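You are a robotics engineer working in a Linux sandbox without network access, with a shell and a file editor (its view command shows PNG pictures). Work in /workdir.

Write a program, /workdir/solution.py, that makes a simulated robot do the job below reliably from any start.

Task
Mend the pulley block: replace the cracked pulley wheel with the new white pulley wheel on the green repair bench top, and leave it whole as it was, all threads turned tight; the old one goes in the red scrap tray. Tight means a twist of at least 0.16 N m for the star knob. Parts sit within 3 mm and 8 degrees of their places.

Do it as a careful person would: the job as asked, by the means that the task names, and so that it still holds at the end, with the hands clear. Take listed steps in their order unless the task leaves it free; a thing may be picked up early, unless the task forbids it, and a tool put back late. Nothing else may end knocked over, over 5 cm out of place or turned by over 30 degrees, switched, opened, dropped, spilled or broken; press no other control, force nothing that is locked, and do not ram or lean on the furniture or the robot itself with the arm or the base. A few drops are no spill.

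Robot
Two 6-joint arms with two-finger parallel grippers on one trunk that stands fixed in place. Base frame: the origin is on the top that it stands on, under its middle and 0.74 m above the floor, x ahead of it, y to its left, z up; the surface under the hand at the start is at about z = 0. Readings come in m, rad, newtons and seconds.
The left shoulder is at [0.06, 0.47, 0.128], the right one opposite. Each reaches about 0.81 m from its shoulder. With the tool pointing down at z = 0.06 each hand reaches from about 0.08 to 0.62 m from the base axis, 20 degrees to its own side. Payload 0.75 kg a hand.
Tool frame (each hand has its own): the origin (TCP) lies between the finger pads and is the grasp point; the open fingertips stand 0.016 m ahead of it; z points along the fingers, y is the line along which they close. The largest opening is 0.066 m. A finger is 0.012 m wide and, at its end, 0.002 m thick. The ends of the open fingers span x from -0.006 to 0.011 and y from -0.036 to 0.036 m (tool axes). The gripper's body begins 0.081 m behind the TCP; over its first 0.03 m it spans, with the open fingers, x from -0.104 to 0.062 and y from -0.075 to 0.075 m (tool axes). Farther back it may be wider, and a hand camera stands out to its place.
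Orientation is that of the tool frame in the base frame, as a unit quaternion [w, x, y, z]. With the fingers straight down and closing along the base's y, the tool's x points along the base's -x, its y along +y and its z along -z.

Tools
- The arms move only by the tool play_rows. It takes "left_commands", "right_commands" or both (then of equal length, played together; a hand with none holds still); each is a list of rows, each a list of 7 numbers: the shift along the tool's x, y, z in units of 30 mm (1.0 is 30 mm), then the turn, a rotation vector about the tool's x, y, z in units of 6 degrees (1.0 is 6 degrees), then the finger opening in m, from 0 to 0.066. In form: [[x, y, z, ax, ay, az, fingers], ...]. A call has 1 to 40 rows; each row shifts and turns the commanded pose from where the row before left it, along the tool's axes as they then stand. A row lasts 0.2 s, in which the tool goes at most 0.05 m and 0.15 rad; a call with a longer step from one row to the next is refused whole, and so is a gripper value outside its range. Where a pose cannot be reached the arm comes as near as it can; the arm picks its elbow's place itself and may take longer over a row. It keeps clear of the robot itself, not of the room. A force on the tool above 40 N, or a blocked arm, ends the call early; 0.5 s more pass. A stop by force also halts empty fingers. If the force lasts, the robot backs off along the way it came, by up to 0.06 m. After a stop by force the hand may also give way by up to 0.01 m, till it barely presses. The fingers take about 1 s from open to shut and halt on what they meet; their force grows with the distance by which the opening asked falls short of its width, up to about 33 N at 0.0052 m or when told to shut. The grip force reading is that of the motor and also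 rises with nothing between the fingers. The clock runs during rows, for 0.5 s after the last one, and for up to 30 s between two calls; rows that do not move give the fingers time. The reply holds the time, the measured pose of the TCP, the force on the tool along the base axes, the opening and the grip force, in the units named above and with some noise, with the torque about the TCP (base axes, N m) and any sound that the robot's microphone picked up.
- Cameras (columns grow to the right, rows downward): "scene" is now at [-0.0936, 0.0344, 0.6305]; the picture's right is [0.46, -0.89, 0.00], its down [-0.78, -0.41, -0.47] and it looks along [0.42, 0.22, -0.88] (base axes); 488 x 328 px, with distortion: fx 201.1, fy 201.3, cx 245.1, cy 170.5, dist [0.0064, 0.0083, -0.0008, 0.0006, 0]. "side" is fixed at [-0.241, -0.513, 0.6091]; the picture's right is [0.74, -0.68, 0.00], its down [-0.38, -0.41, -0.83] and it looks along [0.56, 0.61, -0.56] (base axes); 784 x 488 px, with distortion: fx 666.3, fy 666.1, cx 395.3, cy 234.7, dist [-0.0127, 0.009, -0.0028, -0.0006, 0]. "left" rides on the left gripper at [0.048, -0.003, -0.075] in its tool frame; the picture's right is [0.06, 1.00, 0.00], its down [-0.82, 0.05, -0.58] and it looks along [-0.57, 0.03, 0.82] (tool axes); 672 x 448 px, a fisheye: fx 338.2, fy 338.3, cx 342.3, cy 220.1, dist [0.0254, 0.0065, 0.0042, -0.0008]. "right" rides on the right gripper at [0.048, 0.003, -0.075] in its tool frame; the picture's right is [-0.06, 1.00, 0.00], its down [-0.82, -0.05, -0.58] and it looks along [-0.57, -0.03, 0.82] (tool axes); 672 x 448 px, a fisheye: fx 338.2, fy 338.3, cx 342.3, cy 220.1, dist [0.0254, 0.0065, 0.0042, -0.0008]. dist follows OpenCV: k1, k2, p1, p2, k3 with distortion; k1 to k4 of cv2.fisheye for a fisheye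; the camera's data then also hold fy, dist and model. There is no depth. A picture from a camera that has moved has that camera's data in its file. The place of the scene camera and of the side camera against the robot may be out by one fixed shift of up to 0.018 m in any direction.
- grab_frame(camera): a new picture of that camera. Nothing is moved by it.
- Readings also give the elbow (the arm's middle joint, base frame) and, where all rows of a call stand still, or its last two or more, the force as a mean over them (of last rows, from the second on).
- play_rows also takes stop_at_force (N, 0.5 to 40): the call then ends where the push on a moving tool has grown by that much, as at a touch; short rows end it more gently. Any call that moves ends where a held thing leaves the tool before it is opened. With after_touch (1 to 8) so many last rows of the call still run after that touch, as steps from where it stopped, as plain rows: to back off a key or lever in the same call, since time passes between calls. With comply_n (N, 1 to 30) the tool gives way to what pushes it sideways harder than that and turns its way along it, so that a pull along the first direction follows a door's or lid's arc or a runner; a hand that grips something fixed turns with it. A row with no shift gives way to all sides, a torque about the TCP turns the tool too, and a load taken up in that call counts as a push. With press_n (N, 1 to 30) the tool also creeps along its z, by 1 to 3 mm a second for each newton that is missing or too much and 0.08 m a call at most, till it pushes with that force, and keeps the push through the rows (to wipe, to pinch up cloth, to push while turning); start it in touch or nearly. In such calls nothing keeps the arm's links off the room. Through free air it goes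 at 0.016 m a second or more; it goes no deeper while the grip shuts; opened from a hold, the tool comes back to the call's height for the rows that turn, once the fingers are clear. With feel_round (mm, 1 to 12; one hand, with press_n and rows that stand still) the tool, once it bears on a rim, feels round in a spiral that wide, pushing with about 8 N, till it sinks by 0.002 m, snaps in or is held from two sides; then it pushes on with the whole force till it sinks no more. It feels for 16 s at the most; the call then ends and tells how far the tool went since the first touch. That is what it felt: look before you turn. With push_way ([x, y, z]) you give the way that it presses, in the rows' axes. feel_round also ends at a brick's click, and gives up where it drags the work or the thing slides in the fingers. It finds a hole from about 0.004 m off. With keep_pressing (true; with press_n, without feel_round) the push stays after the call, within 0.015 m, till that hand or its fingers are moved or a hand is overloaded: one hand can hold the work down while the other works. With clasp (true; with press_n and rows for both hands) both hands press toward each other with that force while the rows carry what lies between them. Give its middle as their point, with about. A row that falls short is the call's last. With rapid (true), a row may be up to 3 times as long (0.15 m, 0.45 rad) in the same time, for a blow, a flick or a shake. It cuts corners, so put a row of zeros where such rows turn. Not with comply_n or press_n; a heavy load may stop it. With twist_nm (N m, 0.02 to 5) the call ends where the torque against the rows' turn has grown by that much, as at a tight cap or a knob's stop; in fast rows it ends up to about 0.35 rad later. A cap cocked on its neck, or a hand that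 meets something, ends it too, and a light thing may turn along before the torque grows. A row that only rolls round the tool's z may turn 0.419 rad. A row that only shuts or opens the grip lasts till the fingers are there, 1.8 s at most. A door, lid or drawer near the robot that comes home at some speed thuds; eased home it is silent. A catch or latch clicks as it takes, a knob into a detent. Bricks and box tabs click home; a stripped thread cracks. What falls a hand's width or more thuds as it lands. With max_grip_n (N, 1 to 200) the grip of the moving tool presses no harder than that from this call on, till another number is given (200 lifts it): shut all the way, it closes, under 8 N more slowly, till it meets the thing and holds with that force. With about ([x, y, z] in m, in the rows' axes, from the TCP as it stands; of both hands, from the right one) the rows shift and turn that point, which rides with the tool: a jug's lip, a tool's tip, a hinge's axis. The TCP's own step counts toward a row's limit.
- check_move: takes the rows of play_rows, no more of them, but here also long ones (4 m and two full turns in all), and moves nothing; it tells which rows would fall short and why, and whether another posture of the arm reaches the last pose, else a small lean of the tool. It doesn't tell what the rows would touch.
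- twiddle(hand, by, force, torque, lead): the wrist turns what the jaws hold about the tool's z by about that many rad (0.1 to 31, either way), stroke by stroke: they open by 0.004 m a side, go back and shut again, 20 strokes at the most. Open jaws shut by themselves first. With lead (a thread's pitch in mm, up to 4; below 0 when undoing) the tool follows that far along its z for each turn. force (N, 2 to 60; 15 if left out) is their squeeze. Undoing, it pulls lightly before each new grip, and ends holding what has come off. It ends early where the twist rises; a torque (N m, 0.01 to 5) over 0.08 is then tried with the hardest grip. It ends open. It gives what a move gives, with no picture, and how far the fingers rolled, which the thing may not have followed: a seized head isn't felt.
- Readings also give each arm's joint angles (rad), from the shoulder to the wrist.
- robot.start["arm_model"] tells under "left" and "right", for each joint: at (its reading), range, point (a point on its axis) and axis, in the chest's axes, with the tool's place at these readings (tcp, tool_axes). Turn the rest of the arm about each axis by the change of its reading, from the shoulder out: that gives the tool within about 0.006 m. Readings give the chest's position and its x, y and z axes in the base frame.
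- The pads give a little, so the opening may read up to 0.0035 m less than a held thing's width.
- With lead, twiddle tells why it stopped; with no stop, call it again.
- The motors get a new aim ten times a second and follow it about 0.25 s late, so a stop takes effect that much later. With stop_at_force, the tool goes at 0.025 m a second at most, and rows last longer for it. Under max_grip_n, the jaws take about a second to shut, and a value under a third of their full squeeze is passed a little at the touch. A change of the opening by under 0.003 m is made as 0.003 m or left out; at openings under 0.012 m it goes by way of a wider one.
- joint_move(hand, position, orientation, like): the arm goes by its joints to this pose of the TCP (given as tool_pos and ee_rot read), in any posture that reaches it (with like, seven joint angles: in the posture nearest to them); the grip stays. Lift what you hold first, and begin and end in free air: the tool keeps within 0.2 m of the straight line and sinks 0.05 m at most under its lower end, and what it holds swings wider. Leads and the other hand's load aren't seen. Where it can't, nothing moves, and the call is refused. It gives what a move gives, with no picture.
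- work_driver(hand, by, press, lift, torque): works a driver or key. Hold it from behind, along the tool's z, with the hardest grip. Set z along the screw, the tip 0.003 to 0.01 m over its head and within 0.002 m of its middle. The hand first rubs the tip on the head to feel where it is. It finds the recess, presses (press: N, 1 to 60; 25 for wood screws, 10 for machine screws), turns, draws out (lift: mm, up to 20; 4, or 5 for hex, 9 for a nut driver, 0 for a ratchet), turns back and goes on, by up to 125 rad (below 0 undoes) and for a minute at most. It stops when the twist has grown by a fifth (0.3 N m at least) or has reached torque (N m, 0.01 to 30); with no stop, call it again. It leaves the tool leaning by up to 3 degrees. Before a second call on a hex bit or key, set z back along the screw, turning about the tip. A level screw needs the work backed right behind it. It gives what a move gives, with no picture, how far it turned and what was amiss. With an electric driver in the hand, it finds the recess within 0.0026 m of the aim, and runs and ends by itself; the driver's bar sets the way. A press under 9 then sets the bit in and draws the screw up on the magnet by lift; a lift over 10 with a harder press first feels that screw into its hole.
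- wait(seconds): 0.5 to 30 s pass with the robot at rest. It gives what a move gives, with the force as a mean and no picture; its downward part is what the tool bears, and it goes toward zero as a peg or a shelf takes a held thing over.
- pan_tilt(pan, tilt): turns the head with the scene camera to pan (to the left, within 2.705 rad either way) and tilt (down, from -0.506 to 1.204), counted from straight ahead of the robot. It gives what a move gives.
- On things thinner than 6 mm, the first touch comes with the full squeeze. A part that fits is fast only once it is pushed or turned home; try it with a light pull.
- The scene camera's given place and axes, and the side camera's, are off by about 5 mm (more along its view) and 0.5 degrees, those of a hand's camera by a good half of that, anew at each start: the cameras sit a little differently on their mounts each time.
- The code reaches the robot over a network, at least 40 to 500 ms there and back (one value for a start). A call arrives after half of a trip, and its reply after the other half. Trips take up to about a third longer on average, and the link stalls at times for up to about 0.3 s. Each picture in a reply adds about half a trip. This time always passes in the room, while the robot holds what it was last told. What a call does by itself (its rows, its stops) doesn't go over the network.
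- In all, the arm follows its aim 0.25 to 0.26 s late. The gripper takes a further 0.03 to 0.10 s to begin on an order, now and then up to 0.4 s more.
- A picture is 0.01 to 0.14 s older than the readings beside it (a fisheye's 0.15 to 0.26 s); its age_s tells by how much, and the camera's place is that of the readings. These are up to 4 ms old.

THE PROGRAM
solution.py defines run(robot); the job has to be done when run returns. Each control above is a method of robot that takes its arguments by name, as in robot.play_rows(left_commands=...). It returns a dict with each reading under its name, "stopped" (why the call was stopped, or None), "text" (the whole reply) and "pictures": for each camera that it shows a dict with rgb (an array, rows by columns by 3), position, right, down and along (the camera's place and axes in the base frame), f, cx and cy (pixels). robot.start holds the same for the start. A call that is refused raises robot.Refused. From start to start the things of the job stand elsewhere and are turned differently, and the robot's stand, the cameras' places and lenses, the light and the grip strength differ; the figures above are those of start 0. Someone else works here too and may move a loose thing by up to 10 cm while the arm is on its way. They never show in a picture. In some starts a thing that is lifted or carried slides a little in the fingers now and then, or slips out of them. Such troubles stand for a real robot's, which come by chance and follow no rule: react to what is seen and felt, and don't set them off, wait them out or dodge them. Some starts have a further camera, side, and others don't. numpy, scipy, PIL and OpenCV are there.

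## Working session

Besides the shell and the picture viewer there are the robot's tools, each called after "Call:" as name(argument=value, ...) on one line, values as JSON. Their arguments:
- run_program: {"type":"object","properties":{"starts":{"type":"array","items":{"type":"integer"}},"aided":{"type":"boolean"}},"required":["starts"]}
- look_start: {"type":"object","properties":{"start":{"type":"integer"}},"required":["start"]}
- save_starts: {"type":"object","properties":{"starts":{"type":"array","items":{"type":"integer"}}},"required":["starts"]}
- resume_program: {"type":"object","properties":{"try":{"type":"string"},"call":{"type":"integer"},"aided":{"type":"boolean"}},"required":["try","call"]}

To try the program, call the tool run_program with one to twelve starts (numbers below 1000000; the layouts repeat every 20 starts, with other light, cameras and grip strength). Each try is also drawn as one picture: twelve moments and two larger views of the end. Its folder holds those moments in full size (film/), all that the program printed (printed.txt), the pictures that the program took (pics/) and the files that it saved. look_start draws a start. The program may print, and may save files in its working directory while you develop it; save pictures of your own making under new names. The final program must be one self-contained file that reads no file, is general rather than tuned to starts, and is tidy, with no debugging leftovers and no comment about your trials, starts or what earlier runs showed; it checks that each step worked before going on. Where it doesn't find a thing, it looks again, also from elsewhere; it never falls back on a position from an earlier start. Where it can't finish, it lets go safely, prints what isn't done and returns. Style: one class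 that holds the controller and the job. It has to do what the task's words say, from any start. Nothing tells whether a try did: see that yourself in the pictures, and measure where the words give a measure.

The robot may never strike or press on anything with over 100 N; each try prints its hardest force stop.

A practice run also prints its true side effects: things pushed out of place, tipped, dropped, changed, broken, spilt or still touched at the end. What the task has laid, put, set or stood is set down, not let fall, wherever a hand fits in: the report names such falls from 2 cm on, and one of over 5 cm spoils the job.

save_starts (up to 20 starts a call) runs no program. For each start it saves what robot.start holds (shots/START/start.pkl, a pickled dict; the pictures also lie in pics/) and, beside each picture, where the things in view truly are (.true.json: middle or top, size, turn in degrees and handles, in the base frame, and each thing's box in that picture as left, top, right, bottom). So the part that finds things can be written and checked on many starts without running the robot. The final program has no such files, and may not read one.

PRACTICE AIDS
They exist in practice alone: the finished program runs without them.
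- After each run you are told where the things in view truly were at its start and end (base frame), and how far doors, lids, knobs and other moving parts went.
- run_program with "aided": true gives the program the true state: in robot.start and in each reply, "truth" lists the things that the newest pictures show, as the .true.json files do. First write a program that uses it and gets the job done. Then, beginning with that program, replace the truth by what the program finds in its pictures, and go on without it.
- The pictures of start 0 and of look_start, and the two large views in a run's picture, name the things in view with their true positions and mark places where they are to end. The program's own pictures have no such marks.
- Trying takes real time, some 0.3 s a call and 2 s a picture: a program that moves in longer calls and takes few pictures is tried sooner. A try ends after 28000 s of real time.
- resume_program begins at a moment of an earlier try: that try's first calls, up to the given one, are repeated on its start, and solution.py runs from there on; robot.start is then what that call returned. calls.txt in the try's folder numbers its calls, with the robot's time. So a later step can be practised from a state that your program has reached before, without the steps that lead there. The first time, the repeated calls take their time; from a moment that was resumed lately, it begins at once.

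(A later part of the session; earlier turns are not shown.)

```bash
cd /workdir && sed -n 420,860p job.py
```

```text
def coloured(view, material, radius, centre):
    """Which of the visible points on a level circle have this material's colour."""
    points = rims(rings(material, (radius, 0), at=centre), view.solids, view.camera[:3, 3])[0]
    pixels = project(view.pic, apply(inv(view.camera), points))
    column, row = pixels[inside(pixels, view.hidden)].astype(int).T
    return looks_like(view.pic, material)[row, column]


def poses_about(T, spans, steps):
    """T, and a lattice of poses shifted and turned along its own axes."""
    lattice = np.stack(np.meshgrid(*(np.arange(-round(span / step), round(span / step) + 1) * step
                                     for span, step in zip(spans, steps))), -1).reshape(-1, 6)
    moves = np.tile(np.eye(4), (len(lattice) + 1, 1, 1))
    moves[1:, :3, 3], moves[1:, :3, :3] = lattice[:, :3], Rotation.from_rotvec(lattice[:, 3:]).as_matrix()
    return T @ moves


def fit_rims(view, solids, T, spread):
    """The pose near T at which the solids' edges lie on the picture's, and the share of them that do."""
    x, prior = np.zeros(6), np.diag(np.maximum(spread, 1e-6) ** -2.0)
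    for reach in (2.5, 2, 1.5):
        now = T @ pose(x[:3], x[3:])
        edges = match_rims(view, placed(now, solids), reach)
        if edges is None or len(edges.points) < 12:
            return T, 0.0
        points = apply(inv(now), edges.points)
        x, _, r = robust_step(lambda v: misfit(view.pic, view.camera, apply(T @ pose(v[:3], v[3:]), points), edges),
                              x, prior, 0.3 * reach)
    return T @ pose(x[:3], x[3:]), (abs(r) < 0.9).sum() / max(30, edges.tried)


def best_pose(view, solids, T, spans, steps, spread):
    """Tries a lattice of poses about T, and fits the best of them to the picture."""
    poses = poses_about(T, spans, steps)
    chunks = np.array_split(poses, 1 + len(poses) // 2000)
    scores = np.concatenate([edge_scores(view, solids, T, chunk) for chunk in chunks])
    return fit_rims(view, solids, poses[scores.argmax()], np.array(spread))


def from_above(pic, camera, image, points):
    """The image's values at these points of the world; 0 outside the picture."""
    seen = apply(inv(camera), points)
    pixels = np.where(seen[..., 2:] > 0.3 * norm(seen, axis=-1, keepdims=True), project(pic, seen), -9)
    return cv2.remap(image.astype(np.float32), pixels.astype(np.float32), None, cv2.INTER_LINEAR)


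def square_grid(centre, half, cell):
    n = int(half / cell)
    x, y = np.mgrid[-n:n + 1, -n:n + 1] * cell
    return np.stack([x, y, 0 * x], -1) + centre


def covers(s, points, margin=0.0):
    """Which of these points, in its part's frame, lie over the solid."""
    x, y = points[..., 0], points[..., 1]
    if s.kind == 'box':
        return (abs(x) < s.a + margin) & (abs(y) < s.b + margin)
    lobes = s.b * np.cos(6 * np.arctan2(y, x)) if s.kind == 'star' else 0
    return (np.hypot(x, y) < s.a + lobes + margin) & (np.hypot(x, y) >= s.hole - margin)


def sightings(pic, camera, hidden, face, centre, half, floor=0.0, count=3):
    """Scores (2 at best) and poses of the likeliest places for a level face of this shape and colour."""
    cell = 0.0025 if face.a > 0.05 else 0.0012
    own, bench = looks_like(pic, MATERIALS[face.material]), looks_like(pic, 'bench')
    grid = square_grid((*centre[:2], floor + face.z1), half + face.a + 0.02, cell)
    within = from_above(pic, camera, (2.0 * own - 1) * ~hidden, grid)
    around = from_above(pic, camera, (0.3 + 0.7 * bench - 1.3 * own) * ~hidden, grid)
    band = 0.004 + 0.25 * face.a
    patch = square_grid((0, 0, 0), np.hypot(face.a, face.b) + band, cell)
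    yaws = np.radians(np.arange(0, 180 if face.a > face.b else 90, 5)) if face.kind == 'box' else [0.0]
    scores = []
    for yaw in yaws:
        turned = patch @ pose(turn=(0, 0, yaw))[:3, :3]
        body, rim = covers(face, turned), covers(face, turned, band) & ~covers(face, turned, 0.001)
        scores.append(sum(cv2.filter2D(image, -1, (kernel / kernel.sum()).astype(np.float32), borderType=0)
                          for image, kernel in ((within, body), (around, rim))))
    best, turn, found = np.max(scores, 0), np.argmax(scores, 0), []
    for _ in range(count):
        peak = np.unravel_index(best.argmax(), best.shape)
        found.append((float(best[peak]), pose((*grid[peak][:2], floor), (0, 0, yaws[turn[peak]]))))
        best[norm(grid - grid[peak], axis=-1) < face.a] = -2
    return found


def middle(kind):
    """A part's middle in its own frame."""
    return np.array([0, 0, (BODIES[kind][-1].z0 + BODIES[kind][-1].z1) / 2])


def lowest(solids):
    return min(s.T[2, 3] + min(s.z0 * s.T[2, 2], s.z1 * s.T[2, 2])
               - (abs(s.T[2, :2]) @ (s.a, s.b) if s.kind == 'box' else s.a * norm(s.T[2, :2])) for s in solids)


def stood_up(T, kind):
    """The upright pose that has the same middle from above, and the same lowest point, as this one."""
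    return pose((*apply(T, middle(kind))[:2], lowest(placed(T, BODIES[kind]))), (0, 0, np.arctan2(T[1, 0], T[0, 0])))


def on_map(chart, points):
    """What a map of the bench says under these points."""
    cell = (np.rint(points[..., :2] / MAP_CELL).astype(int) + len(chart) // 2).clip(0, len(chart) - 1)
    return chart[cell[..., 0], cell[..., 1]]


def support(solids, place):
    """The height of the uppermost face at a place."""
    return 0.2 - cast(solids, np.array([*place[:2], 0.2]), np.array([[0, 0, -1.0]]))[0][0]


def likely_places(views, kind, centre, half, bare):
    """The places near the centre where all views leave room for a blob of a part's colour and size, best first."""
    size, layers = FACES[kind].a, []
    cell, heights = 0.001 + size / 15, np.arange(0.004, 0.1, 0.006)
    grid = square_grid((*centre[:2], 0), half + size, cell)
    ceiling = np.where(covers(CRADLE[0], grid, size), 0.1, 0.035) * on_map(bare, grid)
    for z in heights:
        clues = np.array([from_above(view.pic, view.camera, view.clues, grid + (0, 0, z)) for view in views])
        hull = clues.clip(0).mean(0) * (clues.min(0) > -0.5)
        near, wide = (cv2.GaussianBlur(hull, (0, 0), k * size / cell, borderType=0) for k in (0.7, 1.5))
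        layers.append((near - wide) * (1 - z) * (z < ceiling))
    best, height, places = np.max(layers, 0), heights[np.argmax(layers, 0)], []
    while len(places) < 3 and best.max() > 0.04:
        peak = np.unravel_index(best.argmax(), best.shape)
        places.append(grid[peak] + (0, 0, height[peak]))
        best[norm(grid - grid[peak], axis=-1) < size + 0.02] = 0
    return places


def climb(score, x, steps, levels=3):
    """The best parameters that ever smaller steps along their axes lead to."""
    best = score(x)
    for scale in 0.5 ** np.arange(levels):
        for _ in range(10):
            start = best
            for move in np.vstack([np.diag(steps)[steps > 0], -np.diag(steps)[steps > 0]]) * scale:
                tried = score(x + move)
                if tried > best:
                    x, best = x + move, tried
            if best == start:
                break
    return x


def lying_pose(views, kind, place):
    """The pose, upright or not, in which a part's silhouettes fit the views best there, and how well they do."""
    windows = []
    for view in views:
        eye, clues = view.camera[:3, 3], view.clues[1::3, 1::3].ravel()
        near = (norm(np.cross(view.rays, place - eye), axis=1) < 0.012 + 1.5 * FACES[kind].a) & (clues != 0)
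        windows.append((eye, view.rays[near], view.depth[near], clues[near] > 0))

    def posed(x):
        turned = pose(place + x[:3], (0, 0, x[3])) @ pose(turn=(0, x[4], 0)) @ pose(turn=(x[5], 0, 0))
        return turned @ pose(-middle(kind))

    def overlap(x):
        body, both, either = placed(posed(x), BODIES[kind]), 0, 60
        for eye, ways, depth, own in windows:
            distance, who = cast(body, eye, ways)
            shown = (who >= 0) & (distance < depth + 0.003)
            both, either = both + (shown & own).sum(), either + (shown | own).sum()
        return both / either

    def merit(x):
        hover = lowest(placed(posed(x), BODIES[kind])) - support(views[0].solids, place + x[:3])
        return overlap(x) - 10 * np.clip(abs(hover + 0.001) - 0.003, 0, 0.01)

    steps, fits = np.array([0.003, 0.003, 0.004, *[min(0.2, 0.005 / FACES[kind].a)] * 2, 0.2]), []
    for tilt in np.radians(RESTS[kind]):
        yaws = np.arange(0, 2 * np.pi, 0.27) if FACES[kind].kind == 'box' or tilt % np.pi else [0]
        x = max((climb(overlap, np.array([0, 0, 0, yaw, 0, tilt]), steps * [1, 1, 0, 0, 0, 0], 1) for yaw in yaws),
                key=overlap)
        x = climb(overlap, x, steps * [1, 1, 1, 1, 0, 0])
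        propped = climb(overlap, x, steps)
        fits += [(merit(x), x), (overlap(propped) - 0.12, propped)]
    x = max(fits, key=lambda fit: fit[0])[1]
    if kind != 'knob' and posed(x)[2, 2] < 0:
        x[5] += np.pi
    return raised(posed(x), max(-lowest(placed(posed(x), BODIES[kind])), 0)), overlap(x)


def tops(solids):
    """Points on the upper faces of solids."""
    points = []
    for s in (s for s in solids if s.z1 > s.z0):
        halves = (s.a, s.b) if s.kind == 'box' else (s.a + s.b,) * 2
        x, y = np.meshgrid(*(np.linspace(-half, half, 3 + int(half / 0.003)) for half in halves))
        top = np.stack([x, y, 0 * x + s.z1], -1).reshape(-1, 3)
        points.append(apply(s.T, top[covers(s, top, 0.001)]))
    return np.vstack(points)


def outside(along, across):
    """Distance from a rectangle, given how far a point lies beyond its sides; below zero within it."""
    return np.hypot(along.clip(0), across.clip(0)) + np.maximum(along, across).clip(None, 0)


def hand_clearance(T, opening, points):
    """Least sideways distance of the hand from those points that reach higher than its fingertips."""
    x, y, z = apply(inv(T), points).T
    up = TIP + 0.006 - z
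    fingers = opening / 2 + np.interp(up, [0.005, 0.03, 0.055], [0.002, 0.015, 0.042])
    boxes = ((0, -0.001 - 0.36 * up.clip(0, 0.1), 0.01 + 0.18 * up.clip(0, 0.1), fingers),
             (0.076, 0.02, 0.075, 0.025), (0.094, -0.104, 0.062, 0.075))
    return min(outside(np.maximum(back - x, x - front), abs(y) - side)[up > foot].min(initial=1)
               for foot, back, front, side in boxes)


def part_clearance(T, kind, points):
    """Least sideways distance of a part from those points that reach higher than its foot."""
    x, y, z = apply(inv(T), points).T
    face = FACES[kind]
    if face.kind == 'box':
        return outside(abs(x) - face.a, abs(y) - face.b)[z > -0.006].min(initial=1)
    return np.hypot(x, y)[z > -0.006].min(initial=1) - face.a - face.b


def slack(part):
    """How far a held part can slide down before it leaves the fingers."""
    return max(FACES[part.kind].z1 + TIP - part.in_hand[2, 3], 0.004)


def finger_edges(width):
    """Points on the fingers' outline near the tips, and its directions, in the tool's frame."""
    points, tangents = [], []
    for s in (-1, 1):
        near, far = np.array([0.00948, s * width / 2, TIP]), np.array([-0.00086, s * width / 2, TIP])
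        for start, way, sign, steps in ((near, (0.1728, 0.5245 * s, -1), s, np.linspace(0.003, 0.025, 12)),
                                        (near, far - near, -s, np.linspace(0.2, 0.8, 8)),
                                        (far, (-0.361, 0.0998 * s, -1), -s, np.linspace(0.003, 0.03, 12))):
            points.append(start + steps[:, None] * way)
            tangents.append(np.tile(sign * np.array(way) / norm(way), (len(steps), 1)))
    return np.vstack(points), np.vstack(tangents)


class PulleyMender:
    # Calibration of an arm: joint offsets, camera mount, and the base's shift and turn against the block.
    SPREAD = np.array([0.03] * 6 + [0.003, 0.003, 0.005] + [0.004] * 3 + [0.03, 0.03, 0.004, 0.003, 0.003, 0.08])

    def __init__(self, robot):
        self.robot = robot
        self.arms = {name: self.make_arm(name) for name in ('left', 'right')}
        self.parts = {}
        self.clutter = np.zeros((0, 3))
        self.brownness = {-1: 0.0, 1: 0.0}
        self.plate_seen_by = None
        self.note(robot.start)
        for arm in self.arms.values():
            self.guess_command(arm)

    # ---- arms ----

    def make_arm(self, name):
        start = self.robot.start
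        model, chest = start['arm_model'][name], np.array(start['chest position'])
        home = pose(model['tcp'] + chest)
        home[:3, :3] = Rotation.from_matrix(np.array(model['tool_axes']).T).as_matrix()
        axes = np.array(model['axis'])[JOINTS]
        tool = self.read_pose(start, name)
        return SimpleNamespace(
            name=name, side=1 if name == 'left' else -1, roll_sign=np.sign(axes[5] @ home[:3, 2]),
            at=np.array(model['at'])[JOINTS], home=home,
            limits=np.array(model['range'])[JOINTS], axes=axes / norm(axes, axis=1)[:, None],
            pivots=np.array(model['point'])[JOINTS] + chest, opening=OPEN, held=None, hold=0.0,
            mount=inv(tool) @ camera_pose(start['pictures'][name]), base=np.eye(4), calibration=np.zeros(18),
            views=[], finger_views=[], lags=[[] for _ in JOINTS])

    @staticmethod
    def read_pose(reply, name):
        T = pose(reply[name + '_tool_pos'])
        T[:3, :3] = Rotation.from_quat(np.roll(reply[name + '_ee_rot'], -1)).as_matrix()
        return T

    def note(self, reply):
        """Takes in a reply's readings; the finely read tool position sharpens the coarsely read joints."""
        self.reply = reply
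        for arm in self.arms.values():
            q = np.array(reply[arm.name + '_joint angles'])[JOINTS]
            T, J = self.forward(arm, q)
            weighted = J.T * np.array([1e8] * 3 + [2e6] * 3)
            arm.q = q + solve(weighted @ J + 1e7 * np.eye(6), weighted @ gap(self.read_pose(reply, arm.name), T))
            arm.width = reply[arm.name + '_width']
        return reply

    @staticmethod
    def forward(arm, q):
        """Tool pose and Jacobian in the base frame, as the motors read them."""
        T, axes, pivots = np.eye(4), [], []
        for axis, pivot, angle in zip(arm.axes, arm.pivots, q - arm.at):
            axes.append(T[:3, :3] @ axis)
            pivots.append(apply(T, pivot))
            turn = pose(turn=axis * angle)
            turn[:3, 3] = pivot - turn[:3, :3] @ pivot
            T = T @ turn
        T = T @ arm.home
        return T, np.vstack([np.cross(axes, T[:3, 3] - pivots).T, np.transpose(axes)])

    def inverse(self, arm, T, q):
        """Joint readings for a tool pose in the base frame, or None if it is out of reach."""
        for _ in range(30):
            now, J = self.forward(arm, q)
            error = gap(T, now)
            if norm(error) < 1e-6:
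                return q
            step = solve(J.T @ J + 1e-7 * np.eye(6), J.T @ error)
            q = np.clip(q + step * min(1, 0.4 / abs(step).max()), *arm.limits.T)
        return None

    @staticmethod
    def base(arm, calibration=None):
        c = arm.calibration if calibration is None else calibration
        return pose(c[12:15], c[15:18]) @ arm.base

    def tool(self, arm, q=None, calibration=None):
        """True pose of the tool in the world."""
        c = arm.calibration if calibration is None else calibration
        return self.base(arm, c) @ self.forward(arm, (arm.q if q is None else q) + c[:6])[0]

    @staticmethod
    def mount(arm, calibration=None):
        c = arm.calibration if calibration is None else calibration
        return arm.mount @ pose(c[6:9], c[9:12])

    def joints_for(self, arm, T, near):
        offsets = arm.calibration[:6]
        q = self.inverse(arm, inv(self.base(arm)) @ T, near + offsets)
        return None if q is None else q - offsets

    def play(self, arm, commands, still=2, **options):
        """Takes the commanded pose through these base-frame poses, one row each; tells whether it got there."""
        commands = [arm.command, *commands]
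        commands += commands[-1:] * still
        for first in range(0, len(commands) - 1, 40):
            path = commands[first:first + 41]
            steps = [twist(inv(A) @ B) for A, B in zip(path, path[1:])]
            rows = [[*(step[:3] / 0.03), *(np.degrees(step[3:]) / 6), arm.opening] for step in steps]
            stopped = self.note(self.robot.play_rows(**{arm.name + '_commands': rows}, **options))['stopped']
            arm.command = path[-1]
            if stopped:
                self.guess_command(arm)
            if arm.held and arm.width < arm.hold - 0.005:
                raise RuntimeError(f'the {self.lose(arm).label} slipped out of the fingers')
            if stopped and 'twist_nm' in options:
                return False
            if stopped:
                raise RuntimeError(f'the {arm.name} arm was {stopped}')
        return True

    def force(self, arm):
        """How hard the tool is pushed up."""
        return self.reply[arm.name + '_force'][2]

    @staticmethod
    def leads(arm, T):
        """How far each joint's command has to lead it, falling and rising, as earlier moves near this pose show."""
        leads = LEADS.copy()
        for j, lags in enumerate(arm.lags):
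            x = np.array([(*T[:2, 3], -1, 0), (*T[:2, 3], 1, 0), *lags[-80:]])
            alike = 1 + np.exp(-(norm(x[:, None, :2] - x[:, :2], axis=2) / 0.25) ** 2)
            alike *= 1 + 0.5 * np.outer(x[:, 2], x[:, 2])
            leads[:, j] += alike[:2, 2:] @ solve(alike[2:, 2:] + 0.5 * np.eye(len(x) - 2), x[2:, 3])
        return leads

    def guess_command(self, arm):
        """The commanded pose is not told at the start or after a stop; the next few moves correct this guess."""
        arm.command, arm.doubt = self.forward(arm, arm.q + self.leads(arm, self.tool(arm)).mean(0))[0], 3

    def reach(self, arm, T, near):
        q = self.joints_for(arm, T, near)
        if q is None:
            raise RuntimeError(f'a place is out of reach of the {arm.name} arm')
        return q

    def poised(self, arm, T):
        """The command that holds the tool at a pose, with each joint in the middle of its friction."""
        return self.forward(arm, self.reach(arm, T, arm.q) + self.leads(arm, T).mean(0))[0]

    def move(self, arm, *goals, step=0.025, learn=True, still=2, **options):
        """Moves the true tool pose along straight lines, each joint's command leading it by its friction."""
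        start, leads, commands = self.tool(arm), self.leads(arm, goals[-1]), []
        q, anchor, aim, run = arm.q, arm.q, arm.q + leads.mean(0), np.zeros(6)
        for goal in goals:
            change = gap(goal, start)
            count = int(np.ceil(max(norm(change[:3]) / step, norm(change[3:]) / 0.11, 1e-6)))
            for share in np.arange(1, count + 1) / count:
                T = pose(turn=share * change[3:]) @ start
                T[:3, 3] = start[:3, 3] + share * change[:3]
                q = self.reach(arm, T, q)
                moving = abs(q - anchor) > np.array([0.4, 1.0, 1.0, 1.5, 1.0, 1.5]) * 1e-3
                run = np.where(moving, run * (run * (q - anchor) > 0) + q - anchor, run)
                anchor = np.where(moving, q, anchor)
                aim = np.where(moving, q + np.where(run > 0, leads[1], leads[0]), aim)
                commands.append(self.forward(arm, aim)[0])
            start = goal
        self.play(arm, commands, still, **options)
        lag = aim - arm.q
        if abs(lag - lag.clip(*leads)).max() > 0.04:
            arm.doubt = 3
        if learn and self.force(arm) < 7 and arm.doubt:
            due = np.where(abs(run) > 0.015, np.where(run > 0, leads[1], leads[0]), lag.clip(*leads))
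            arm.command, arm.doubt = self.forward(arm, aim + (due - lag) * arm.doubt / 3)[0], arm.doubt - 1
        elif learn and self.force(arm) < 7:
            for j in np.flatnonzero(abs(run) > 0.0025):
                arm.lags[j].append((*start[:2, 3], np.sign(run[j]), lag[j] - LEADS[int(run[j] > 0), j]))
        return gap(start, self.tool(arm))

    def settle(self, arm, goal, sideways, height):
        """Repeats a move until the tool stands at the goal, to within about these distances."""
        for slack in np.linspace(1, 1.7, 9):
            error = gap(goal, self.tool(arm)) / slack
            if norm(error[:2]) < sideways and abs(error[2]) < height and norm(error[3:]) < 0.006 + 6 * sideways:
                break
            self.move(arm, goal, still=1)

    def grip(self, arm, opening, **options):
        arm.opening = opening
        self.play(arm, [self.poised(arm, self.tool(arm))], still=1, **options)
        return arm.width

    # ---- seeing ----

    def snap(self, arm):
        return balanced(self.robot.grab_frame(camera=arm.name)['pictures'][arm.name])

    def look(self, arm, part):
        """A new picture from a hand, with its camera's pose, what the fingers hide, and the solids around a part."""
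        pic, camera = self.snap(arm), self.camera(arm)
        hidden = self.finger_mask(arm, pic)
        if arm.held and arm.held is not part:
            load = placed(self.where(arm.held), SHAPES[arm.held.kind])
            hidden |= shadow(pic, camera, [grown(s, 0.002) for s in load])
        return viewed(pic, camera, hidden, self.solids([part]))

    def camera(self, arm):
        return self.tool(arm) @ self.mount(arm)

    def finger_mask(self, arm, pic):
        """The pixels that the fingers cover."""
        mask = np.zeros(pic['rgb'].shape[:2], np.uint8)
```

```bash
cd /workdir && sed -n 860,1330p job.py
```

```text
        mask = np.zeros(pic['rgb'].shape[:2], np.uint8)
        for s in (-1, 1):
            rim = [(0.0181, 0.09, -0.034), (0.0138, 0.0131, -0.009), (0.0095, 0, TIP), (-0.0009, 0, TIP),
                   (-0.0189, 0.005, -0.034), (-0.04, 0.008, -0.08), (-0.04, 0.09, -0.08)]
            rim = np.array(rim) * [1, s, 1] + [0, s * arm.width / 2, 0]
            rim = np.vstack([np.linspace(a, b, 8) for a, b in zip(rim, np.roll(rim, -1, 0))])
            cv2.fillPoly(mask, [project(pic, apply(inv(self.mount(arm)), rim)).astype(np.int32)], 1)
        return cv2.dilate(mask, np.ones((9, 9))) > 0

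    def see_fingers(self, arm, pic):
        """Measures how the camera sits on the hand from the outline of the empty fingers."""
        points, tangents = finger_edges(arm.width)
        x, prior = arm.calibration[6:12], np.diag(self.SPREAD[6:12] ** -2)
        for reach in (25, 15, 10, 6, 4):
            pixels, normal = normals(pic, arm.mount @ pose(x[:3], x[3:]), points, tangents)
            offsets = np.arange(-reach - 4, reach + 4.01, 0.5)
            colours = profiles(pic, pixels, normal, offsets)
            rise = gaussian_filter1d(np.log(colours.mean(2) + 10), 2, axis=1, order=1) * np.exp(-(offsets / reach) ** 2)
            offset, good = refine_edge(colours, offsets, rise[:, 8:-8].argmax(1) + 8)
            edges = SimpleNamespace(pixels=(pixels + offset[:, None] * normal)[good], normal=normal[good])
            x, information, r = robust_step(
                lambda v: misfit(pic, arm.mount @ pose(v[:3], v[3:]), points[good], edges), x, prior, reach / 6)
        if (abs(r) < 0.6).sum() > 0.7 * len(points):
            arm.finger_views.append((x, information))
            self.calibrate(arm)

    def solids(self, without=()):
        """The model of everything known, in the world."""
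        return CRADLE + [s for part in self.parts.values() if not part.lost and not any(part is p for p in without)
                         for s in placed(self.where(part), SHAPES[part.kind])]

    def where(self, part):
        for arm in self.arms.values():
            if arm.held is part:
                return self.tool(arm) @ part.in_hand
        return part.T

    @staticmethod
    def coarse_turn(pic, camera, solids, hidden, span):
        """Turns the camera so that the model's colours fall best on the picture's."""
        rows, columns = hidden.shape
        grid = np.mgrid[2:columns:7, 2:rows:7]
        D = rays(pic, grid.reshape(2, -1).T)
        who = cast(solids, camera[:3, 3], D @ camera[:3, :3].T)[1]
        near = cv2.dilate((who >= 0).reshape(grid.shape[1:]).astype(np.uint8), np.ones((5, 5))).ravel() > 0
        material, D = np.array([s.material for s in solids] + [0])[who][near], D[near]
        tints = cv2.GaussianBlur(tint(pic['rgb']), (0, 0), 1.5)
        alike = np.exp(-0.5 * (((tints[:, :, None] - TINTS) / [0.25, 0.18, 0.25]) ** 2).sum(-1))
        alike[hidden] = 0.35
        alike = np.pad(alike, ((1, 1), (1, 1), (0, 0)), constant_values=0.35)
        best = np.zeros(3)
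        for step, n in ((0.04, span), (0.0133, 2)):
            turns = best + np.mgrid[-n:n + 1, -n:n + 1, -min(n, 4):min(n, 4) + 1].reshape(3, -1).T * step
            pixels = project(pic, np.einsum('nj,gjk->gnk', D, Rotation.from_rotvec(turns).as_matrix()))
            column, row = np.moveaxis((np.rint(pixels).astype(int) + 1).clip(0, [columns + 1, rows + 1]), -1, 0)
            best = turns[alike[row, column, material].mean(1).argmax()]
        return camera @ pose(turn=best)

    def see_block(self, arm, pic):
        """Locates the hand's camera against the block and adds that view to the arm's calibration."""
        camera, hidden = self.camera(arm), self.finger_mask(arm, pic)
        solids = self.solids(without=[part for part in self.parts.values() if not part.seated])
        wanted = [i for i, s in enumerate(solids) if MATERIALS[s.material] in ('lime', 'cradle')]
        rough = len(arm.views) < 3
        if rough:
            camera = self.coarse_turn(pic, camera, solids, hidden, 4 if arm.views else 7)
        prior = np.diag(np.repeat([0.02, 0.1] if rough else [0.003, 0.015], 3) ** -2)
        x = np.zeros(6)
        for reach in (12, 8, 5, 3, 3) if rough else (6, 3, 3):
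            edges = match_edges(pic, camera @ pose(x[:3], x[3:]), solids, wanted, reach, hidden)
            if edges is None or len(edges.points) < 40:
                return False
            x, information, r = robust_step(
                lambda v: misfit(pic, camera @ pose(v[:3], v[3:]), edges.points, edges), x, prior, 0.2 * reach)
        if (abs(r) < 1).sum() < 0.6 * edges.tried:
            return False
        covariance = inv(information + 1e-2 * prior) + np.diag(np.repeat([0.0003, 0.002], 3) ** 2)
        arm.views.append((arm.q, camera @ pose(x[:3], x[3:]), np.linalg.cholesky(inv(covariance)).T))
        self.calibrate(arm)
        return True

    def calibrate(self, arm):
        def residuals(c):
            mount = self.mount(arm, c)
            return np.concatenate([root @ twist(inv(seen) @ self.tool(arm, q, c) @ mount)
                                   for q, seen, root in arm.views] + [c / self.SPREAD])

        for _ in range(2):
            r, J = jacobian(residuals, arm.calibration)
            information, slope = J.T @ J, J.T @ r
            for x, finger_information in arm.finger_views[-3:]:
                information[6:12, 6:12] += finger_information
                slope[6:12] += finger_information @ (arm.calibration[6:12] - x)
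            arm.calibration = arm.calibration - solve(information, slope)

    def see_wheels(self, arm, pic):
        """Notes how brown the block's two wheels are; the cracked one is not white."""
        view = viewed(pic, self.camera(arm), self.finger_mask(arm, pic), self.solids())
        for end in (-1, 1):
            self.brownness[end] += coloured(view, 'brown', 0.025, (0, end * AXLE_Y, 0.045)).sum()

    def see_plate(self, arm):
        """Measures where the axle under the hand stands, as the block has some play in its cradle."""
        plate = self.parts['plate']
        view, axle = self.look(arm, plate), pose((0, np.sign(self.tool(arm)[1, 3]) * AXLE_Y, 0))
        solids = placed(inv(axle), SHAPES['plate'])
        poses = poses_about(axle, [0.002, 0.002, 0, 0, 0, 0], [0.0004] * 6)
        scores = edge_scores(view, [s for s in solids if norm(s.T[:2, 3]) < 0.01], axle, poses)
        T, share = fit_rims(view, solids, poses[scores.argmax()], np.array([0.001, 0.001, 0, 0, 0, 0.005]))
        plate.T = T @ inv(axle) if share > 0.46 else pose()
        self.plate_seen_by = arm
        return view

    def see_held(self, arm):
        """Measures how the held part sits between the fingers."""
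        part = arm.held
        view, solids, T = self.look(arm, part), SHAPES[part.kind], raised(self.where(part), -slack(part) / 2)
        spans = [0.012, 0, 0.005 + slack(part) / 2, 0, 0, 0]
        spread = [0.003, 0.0004, 0.002, 0, 0.005, 0.03 * (part.kind in YAW_SEARCH)]
        found, share = best_pose(view, solids, T, spans, [0.0005] * 6, spread)
        if share < 0.8:
            spans[4], spread[4] = 0.42, 0.05
            tilted, more = best_pose(view, solids, T, spans, [0.0007] * 3 + [0.06] * 3, spread)
            tilt = abs(twist(inv(T) @ tilted)[4])
            if more > share + 0.1 + 0.3 * tilt and (part.kind != 'knob' or tilt > 0.08):
                found, share = tilted, more
        if share > 0.45:
            part.in_hand = inv(self.tool(arm)) @ found
        return view

    def fit_part(self, view, part, T, reach=0.004):
        """The upright pose near T that fits a part best, and the share of its edges that show there."""
        (span, step), view.solids = YAW_SEARCH.get(part.kind, (0, 1)), self.solids([part])
        return best_pose(view, SHAPES[part.kind], T, [reach, reach, 0, 0, 0, span], [0.0008] * 5 + [step],
                         [0.002, 0.002, 0.0005, 0, 0, span])

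    def locate(self, arm, part, half=0.05):
        """Looks for a part where it is thought to be, then on the bench round about; tells whether it was found."""
        view = self.look(arm, part)
        T, share = self.fit_part(view, part, part.T)
        if not part.seated and share < 0.75:
            others, tray = tops(view.solids), self.parts['tray']
            for score, guess in sightings(view.pic, view.camera, view.hidden, FACES[part.kind], part.T[:2, 3], half):
                if part is not tray and covers(FACES['tray'], apply(inv(tray.T), guess[:3, 3])):
                    guess = raised(guess, TRAY_FLOOR)
                if score > 0.35 and part_clearance(guess, part.kind, others[others[:, 2] > 0.006]) > -0.004:
                    T, share = max((T, share), self.fit_part(view, part, guess, 0.003 + 0.05 * FACES[part.kind].a),
                                   key=lambda fit: fit[1])
        as_left = part.seated or part.kind != 'knob' and norm((T - part.T)[:3, 3]) < 0.005
        if share < (0.4 if as_left else 0.58):
            return False
        part.T, part.lost = T, False
        self.clutter = self.clutter[~covers(FACES[part.kind], apply(inv(T), self.clutter), 0.025)]
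        return True

    def is_seated(self, view, part):
        """Whether a part shows in its seat. A spacer's edges are too like those of the wheel under it to tell."""
        T, share = self.fit_part(view, part, self.resting(part), 0.002)
        if part.kind == 'spacer':
            share = coloured(view, 'brass', 0.008, raised(T, 0.008)[:3, 3]).sum() / 15
        part.T, part.seated, part.lost = (T, True, False) if share > 0.4 else (part.T, False, True)
        return part.seated

    def is_bare(self, view, part, T):
        """Whether the bench is bare where the held part is to go; what stands there is noted as clutter."""
        grid = square_grid((0, 0, 0), 0.105, 0.003).reshape(-1, 3)
        points, eye = apply(T, grid[covers(FACES[part.kind], grid, 0.014)]), view.camera[:3, 3]
        ways = (points - eye) / norm(points - eye, axis=1)[:, None]
        pixels = project(view.pic, apply(inv(view.camera), points))
        behind = cast([grown(s, 0.003) for s in self.solids()], eye, ways)[1] >= 0
        seen = inside(pixels, view.hidden) & ~behind
        column, row = pixels[seen].astype(int).T
        strange = points[seen][~looks_like(view.pic, 'bench')[row, column]]
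        if len(strange) < 10:
            return True
        self.clutter = np.vstack([self.clutter, strange + [0, 0, 0.03]])
        return False

    # ---- the bench ----

    def add_part(self, name, kind, T, seated=True):
        """A part has a pose, a seat in the block and, if it is a knob, some turn of its thread engaged."""
        self.parts[name] = SimpleNamespace(kind=kind, label=name if isinstance(name, str) else kind, T=T, seat=T,
                                           seated=seated, lost=False, in_hand=None, spot=None, thread=THREAD)

    def survey(self):
        """Finds the block, the tray, the new wheel and the free bench with the scene camera."""
        self.parts = {}
        self.add_part('plate', 'plate', pose())
        self.add_part('cover', 'cover', pose((0, 0, 0.054), (0, 0, np.pi / 2)))
        for end in (-1, 1):
            for kind, z in (('wheel', 0.028), ('spacer', 0.046), ('washer', 0.062), ('knob', 0.071)):
                self.add_part((kind, end), kind, pose((0, end * AXLE_Y, z), (0, 0, np.pi / 2)))
        self.call_on(None)
        for pan, tilt in ((0, 1.0), (0.4, 0.8), (-0.4, 0.8)):
            view = self.overview(pan, tilt, pose())
            (score, cover), (tray_score, tray), (wheel_score, wheel) = (
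                sightings(view.pic, view.camera, view.hidden, FACES[kind], (0.25, 0), 0.42, floor)[0]
                for kind, floor in (('cover', 0.054), ('tray', 0), ('wheel', 0)))
            block, share = best_pose(view, self.solids(), pose((*cover[:2, 3], 0), (0, 0, heading(cover) - np.pi / 2)),
                                     [0.016, 0.012, 0, 0, 0, 0.2], [0.002] * 5 + [0.02], [0.003, 0.003, 0, 0, 0, 0.03])
            if min(score + 0.15, tray_score, wheel_score) > 0.85 and share > 0.3:
                break
        else:
            raise RuntimeError('the block, the tray and the new wheel were not all seen')
        self.world = inv(block)
        for arm in self.arms.values():
            arm.base = self.world
        self.add_part('tray', 'tray', self.world @ tray, False)
        self.add_part('new wheel', 'wheel', self.world @ wheel, False)
        self.map_bench(view.pic, self.world @ view.camera)

    def overview(self, pan, tilt, base):
        """A picture from the head, with its camera's pose for this pose of the base."""
        self.note(self.robot.pan_tilt(pan=pan, tilt=tilt))
        pic = balanced(self.robot.grab_frame(camera='scene')['pictures']['scene'])
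        return viewed(pic, base @ camera_pose(pic), np.zeros(pic['rgb'].shape[:2], bool), [])

    def map_bench(self, pic, camera):
        """Notes where the bench is bare, and takes all else that is not a part for a steep heap."""
        grid = square_grid((0, 0, 0), MAP_HALF, MAP_CELL)
        green = from_above(pic, camera, 2.0 * looks_like(pic, 'bench') - 1, grid)
        ways = (grid - camera[:3, 3]).reshape(-1, 3)
        known = cast(self.solids(), camera[:3, 3], ways / norm(ways, axis=1)[:, None])[1].reshape(green.shape) >= 0
        strange = (green < 0) & (distance_transform_edt(~known) > 4)
        strange = cv2.morphologyEx(strange.astype(np.uint8), cv2.MORPH_OPEN, np.ones((2, 2))) > 0
        depth = distance_transform_edt(strange) * MAP_CELL
        heaps = (grid + (0.015 + 2.7 * depth)[..., None] * [0, 0, 1])[strange & (depth < 0.1)]
        self.clutter = np.vstack([heaps, tops(self.columns(0.05))])
        self.bare = (green != 0) & ~strange
        self.spots = grid[::2, ::2][distance_transform_edt(self.bare)[::2, ::2] * MAP_CELL > 0.035]

    def columns(self, radius):
        """The head's post and the arms' feet."""
        feet = [(0, 0)] + [arm.pivots[0][:2] for arm in self.arms.values()]
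        return placed(self.base(self.arms['left']), [solid('cyl', radius, 0, 0, 0.2, 'black', (*at, 0)) for at in feet])

    def obstacles(self, without=()):
        held = [arm.held for arm in self.arms.values()]
        return np.vstack([self.clutter, tops(self.solids(without=[*without, *held]))])

    def stretch(self, arm, T):
        """Distance from the shoulder to the wrist with the tool at this pose."""
        return norm(apply(T, np.array([0, 0, -0.2])) - apply(self.base(arm), arm.pivots[1]))

    def drawn_in(self, arm, T, stretch):
        """This pose, or the nearest one on its level that stretches the arm no farther than that."""
        way = (apply(self.base(arm), arm.pivots[0]) - T[:3, 3]) * [1, 1, 0]
        while self.stretch(arm, T) > stretch:
            T = pose(0.002 * way / norm(way)) @ T
        return T

    def posture(self, arm, T):
        """Joint readings that reach a pose comfortably, or None."""
        if self.stretch(arm, T) > 0.588:
            return None
        x, y = (apply(inv(self.base(arm)), T[:3, 3]) - arm.pivots[0])[:2]
        seed = arm.at.copy()
        seed[0] += np.arctan2(y, x) - np.arctan2(*(arm.home[:3, 3] - arm.pivots[0])[1::-1])
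        spin = heading(self.base(arm) @ self.forward(arm, seed)[0]) - heading(T)
        seed[5] = (seed[5] + arm.roll_sign * spin + np.pi) % (2 * np.pi) - np.pi
        q = self.joints_for(arm, T, seed)
        return q if q is not None and abs(q[5]) < 2.2 else None

    def clearance(self, arm, T, points):
        if not arm.held:
            return hand_clearance(T, arm.opening, points)
        sunk = raised(stood_up(T @ arm.held.in_hand, arm.held.kind), 0.005 - slack(arm.held))
        return min(hand_clearance(T, arm.width, points), part_clearance(sunk, arm.held.kind, points))

    def travel(self, arm, goal):
        """Takes the hand, pointing down, over all that stands in the way to the goal."""
        start, q, points = self.tool(arm), self.posture(arm, goal), self.obstacles()
        if q is None:
            raise RuntimeError(f'a place is out of reach of the {arm.name} arm')
        spin = q[0] - arm.q[0] - arm.roll_sign * (q[5] - arm.q[5])
        spin += (heading(goal) - heading(start) - spin + np.pi) % (2 * np.pi) - np.pi
        way = goal[:3, 3] - start[:3, 3]
        count = int(np.ceil(max(norm(way[:2]) / 0.022, abs(spin) / 0.11, 1)))
        path = []
        for share in np.arange(count + 1) / count:
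            T = downward(start[:3, 3] + share * way, heading(start) + share * spin)
            T[2, 3] = max(T[2, 3], TIP + 0.04)
            while T[2, 3] < 0.14 and self.clearance(arm, raised(T, -0.005), points) < 0.012:
                T[2, 3] += 0.005
            path.append(T)
        heights = maximum_filter1d([T[2, 3] for T in path], 3)
        self.move(arm, *(self.drawn_in(arm, raised(T, z - T[2, 3]), 0.598) for T, z in zip(path, heights)), goal)

    def rest(self, arm):
        """Takes an arm out of the way, to its own side."""
        place = apply(self.base(arm), arm.pivots[0] * [1, 1, 0] + [0.2, -0.08 * arm.side, 0.2])
        if norm(self.tool(arm)[:3, 3] - place) > 0.03:
            self.travel(arm, downward(place, heading(self.base(arm)) - arm.side * np.pi / 4))

    def call_on(self, arm):
        for other in self.arms.values():
            if other is not arm:
                self.rest(other)

    def learn_arm(self, arm):
        """Calibrates an arm from views of the block."""
        self.call_on(arm)
        self.see_fingers(arm, balanced(self.robot.start['pictures'][arm.name]))
        s, along = arm.side, -arm.side * np.pi / 2
        views = [((0, 0.09, 0.18), 0), ((-0.09, 0.03, 0.15), 1.57), ((0, 0.16, 0.1), 0), ((0.03, 0.09, 0.15), -0.6),
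                 ((0, 0, 0.135), 0), ((-0.05, 0.1, 0.2), 0.6), ((-0.03, 0.14, 0.14), 0.3), ((0.02, 0.05, 0.18), -0.3)]
        for (x, y, z), turn in views:
            self.travel(arm, self.drawn_in(arm, downward((x, s * y, z), along + s * turn), 0.57))
            pic = self.snap(arm)
            self.see_fingers(arm, pic)
            if self.see_block(arm, pic):
                self.see_wheels(arm, pic)
            if len(arm.views) >= 5 and arm.finger_views:
                return
        raise RuntimeError(f'the {arm.name} hand did not get a good sight of the block')

    def grasps(self, arm, kind, T):
        """The hand's reachable poses on a part that stands at T, the best first."""
        grip, options = GRIPS[kind], []
        points = self.obstacles(without=[part for part in self.parts.values() if part.T is T])
        for turn in np.arange(0, 2 * np.pi - 0.01, grip.symmetry):
            G = T @ pose(turn=(0, 0, turn)) @ grip.tool
            q = self.posture(arm, raised(G, 0.04))
            if q is not None:
                options.append((min(hand_clearance(G, grip.opening, points), 0.02) - 0.003 * abs(q[5]), G))
        return [G for _, G in sorted(options, key=lambda option: -option[0])]

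    def over_seat(self, arm, part):
        """The hand's pose on a part in its seat, with the fingers across the block."""
        seat = self.parts['plate'].T @ part.seat
        return downward(seat[:3, 3], heading(seat) - (arm.side + 1) * np.pi / 2) @ np.diag([-1.0, 1, -1, 1])

    def free_spot(self, part, arms):
        """A pose near the block where these arms can put a part down and take it again."""
        kept = [tops(placed(p.spot, SHAPES[p.kind])) for p in self.parts.values()
                if p.spot is not None and p is not part]
        gone = [p for p in self.parts.values() if p is part or p.seated and p.kind == 'knob' != part.kind]
        points, grip = np.vstack([self.obstacles(without=gone), *kept]), GRIPS[part.kind]
        spans = np.array([norm((self.spots - apply(self.base(arm), arm.pivots[0]))[:, :2], axis=1) for arm in arms])
        order = norm(self.spots - (0 if part.spot is None else part.spot[:3, 3]), axis=1).argsort()
        spots = self.spots[order[((spans > 0.2) & (spans < 0.545))[:, order].all(0)]]
        turns = np.radians([-90, -45, 0, -135])
        for room, far in ((0.025, 0.26), (0.014, 0.28), (0.01, 0.5)):
            for spot in spots[norm(spots, axis=1) < far]:
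                near = points[abs(points - spot)[:, :2].max(1) < 0.16]
                poses = [next((T for T in (pose(spot, (0, 0, arm.side * turn)) for turn in turns)
                               if part_clearance(T, part.kind, near) > 1.6 * room
                               and hand_clearance(T @ grip.tool, grip.opening, near) > room
                               and self.posture(arm, T @ grip.tool) is not None), None) for arm in arms]
                if all(T is not None for T in poses):
                    return poses[0]
        raise RuntimeError('there is no room on the bench')

    # ---- stray parts ----

    def search(self, part):
        """Finds a part that is not where it was thought to be, and sees that it stands where it can be taken."""
        if part.lost and part.kind != 'tray' and norm((part.T - part.seat)[:2, 3]) < 0.03 and self.fell_home(part):
            return
        for _ in range(5):
            part.lost = True
            arm, views = self.find(part)
            upright = self.stands(part, views)
            if part.kind == 'tray' or upright and self.has_room(part, self.grasps(arm, part.kind, part.T)):
                part.lost = False
                return
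            self.pick_stray(arm, part)
            self.tip_out(arm)
        raise RuntimeError(f'the {part.label} does not come to stand on the bench')

    def nearer_arm(self, place):
        return min(self.arms.values(), key=lambda arm: self.stretch(arm, downward(place, 0)) - 0.1 * (arm is self.main))

    def with_clues(self, view, part):
        """Notes for each pixel whether it speaks for a part (1), against it (-1) or tells nothing (0): the robot
        hides it, or what was there before may have the part's colour too."""
        rows, columns = view.hidden.shape
        guises, eye = GUISES[MATERIALS[FACES[part.kind].material]], view.camera[:3, 3]
        grid = np.mgrid[1:rows:3, 1:columns:3][::-1]
        view.solids = self.solids([part]) + self.columns(0.065)
        view.rays = rays(view.pic, grid.reshape(2, -1).T) @ view.camera[:3, :3].T
        view.depth, who = cast(view.solids, eye, view.rays)
        alike = np.array([bool(GUISES[MATERIALS[s.material]] & guises) for s in view.solids])
        doubtful = np.where(who < 0, ~on_map(self.bare, eye + view.rays * view.depth[:, None]), alike[who])
        doubtful = cv2.resize(doubtful.reshape(grid.shape[1:]).astype(np.uint8), (columns, rows))
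        nearest = norm((view.pic['tint'][:, :, None] - TINTS) / [0.2, 0.1, 0.2], axis=-1).argmin(-1)
        own = np.isin(MATERIALS, list(guises))[nearest]
        view.clues = np.where(own, cv2.dilate(doubtful, np.ones((7, 7))) == 0, -1) * ~view.hidden
        return view

    def look_round(self, part, place):
        """Views of a place from up to three sides."""
        arm, points, views = self.nearer_arm(place), self.obstacles(), []
        self.call_on(arm)
        arm.opening = arm.opening if arm.held else OPEN
        x, y, _ = place - apply(self.base(arm), arm.pivots[0])
        for turn in np.array([-1.2, 0, 1.2]) * np.sign(self.rolled(arm) or 1):
            for z in (0.125, 0.15, 0.19):
                T = self.drawn_in(arm, downward((*place[:2], z), np.arctan2(y, x) + turn) @ pose((0.045, 0, 0)), 0.58)
                if self.posture(arm, T) is not None and self.clearance(arm, raised(T, -0.015), points) > 0.012:
                    self.travel(arm, T)
                    views.append(self.with_clues(self.look(arm, part), part))
                    break
        return views

    def lookouts(self, part):
        """Views in which to seek a part: from where it was, from the head, then from all round the block."""
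        yield part.T[:3, 3], self.look_round(part, part.T[:3, 3]), 0.25
        self.call_on(None)
        yield np.zeros(3), [self.with_clues(self.overview(0, 1.1, self.world), part)], 0.45
        for place in np.array([(0, 0, 0), (0.08, 0.2, 0), (-0.1, 0.2, 0), (-0.1, -0.15, 0), (0.08, -0.15, 0)]):
            yield place, self.look_round(part, place), 0.25

    def find(self, part):
        """Finds the pose, upright or not, in which a part lies; gives the arm that has seen it, and its views."""
        for centre, views, half in self.lookouts(part):
            for place in likely_places(views, part.kind, centre, half, self.bare) if views else []:
                close = views
                if norm((place - centre)[:2]) > 0.03 or len(views) < 2:
                    close = self.look_round(part, place)
                for spot in likely_places(close, part.kind, place, 0.04, self.bare)[:1] if len(close) > 1 else []:
                    T, overlap = lying_pose(close, part.kind, spot)
                    if overlap > 0.5:
                        part.T = T
                        return self.nearer_arm(centre if close is views else place), close
        raise RuntimeError(f'the {part.label} is nowhere to be seen')

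    def stands(self, part, views):
        """Whether the edges of a part that was found are those of an upright one; they then give its pose."""
        T = stood_up(part.T, part.kind)
        T[2, 3] = support(self.solids([part]), T[:3, 3])
        fits = [self.fit_part(view, part, T, 0.008) for view in views]
        level = part.kind != 'knob' and part.T[2, 2] > 0.97 and abs(part.T[2, 3] - T[2, 3]) < 0.005
        if np.median([share for _, share in fits]) < (0.45 if level else 0.62):
            return False
        part.T = max(fits, key=lambda fit: fit[1])[0]
        return True

    def has_room(self, part, grasps):
        """Whether an upright part stands on the bench, with room for the hand in one of these grasps."""
        points = self.obstacles([part])
        return part.T[2, 3] < 0.007 and any(hand_clearance(G, GRIPS[part.kind].opening, points) > 0.001 for G in grasps)

    def pick_stray(self, arm, part):
        """Takes a part however it lies, the hand leaning clear of things and so that the part can be stood up."""
        centre, axis = apply(part.T, middle(part.kind)), part.T[:3, 2]
        floor, points = stood_up(part.T, part.kind)[2, 3], self.obstacles()
        points = points[(norm((points - centre)[:, :2], axis=1) > 0.009) & (points[:, 2] > floor + 0.003)]
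        way, count = (part.T[:3, 0], 2) if part.kind == 'cover' else (axis, 24)
        opening, options = min(GRIPS[part.kind].opening + 0.004, OPEN), []
        for yaw in np.arctan2(way[1], way[0]) + np.arange(count) * 2 * np.pi / count:
            for lean in np.linspace(-LEAN, LEAN, 5):
                G = downward(centre, yaw) @ pose(turn=(0, lean, 0)) @ pose((-PAD_X, 0, -0.006))
                G = raised(G, max(floor + 0.002 - lowest(placed(G, FINGERTIPS)), 0))
                if self.posture(arm, G) is not None and self.posture(arm, raised(G, 0.05)) is not None:
                    askew = max(np.arccos(-axis @ G[:3, 2]), 0.7) + 0.2 * abs(lean) + 2 * abs(axis @ G[:3, 1])
                    room = min(hand_clearance(raised(G, z), opening, points) for z in (0, 0.02))
                    options.append((min(room, 0.004 + room / 4, 0.007) - 0.003 * askew, G))
        if not options:
            raise RuntimeError(f'the {part.label} is out of reach')
        G = max(options, key=lambda option: option[0])[1]
        self.call_on(arm)
        arm.opening = opening
        self.travel(arm, raised(G, 0.05))
        self.lower_round(arm, part, G)
        if self.grip(arm, 0, max_grip_n=20) < 0.006:
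            raise RuntimeError(f'the fingers did not close on the {part.label}')
        part.in_hand = inv(self.tool(arm)) @ part.T
        arm.held, arm.hold = part, min(arm.width, GRIPS[part.kind].width)
        self.move(arm, raised(G, 0.045), step=0.008)
```

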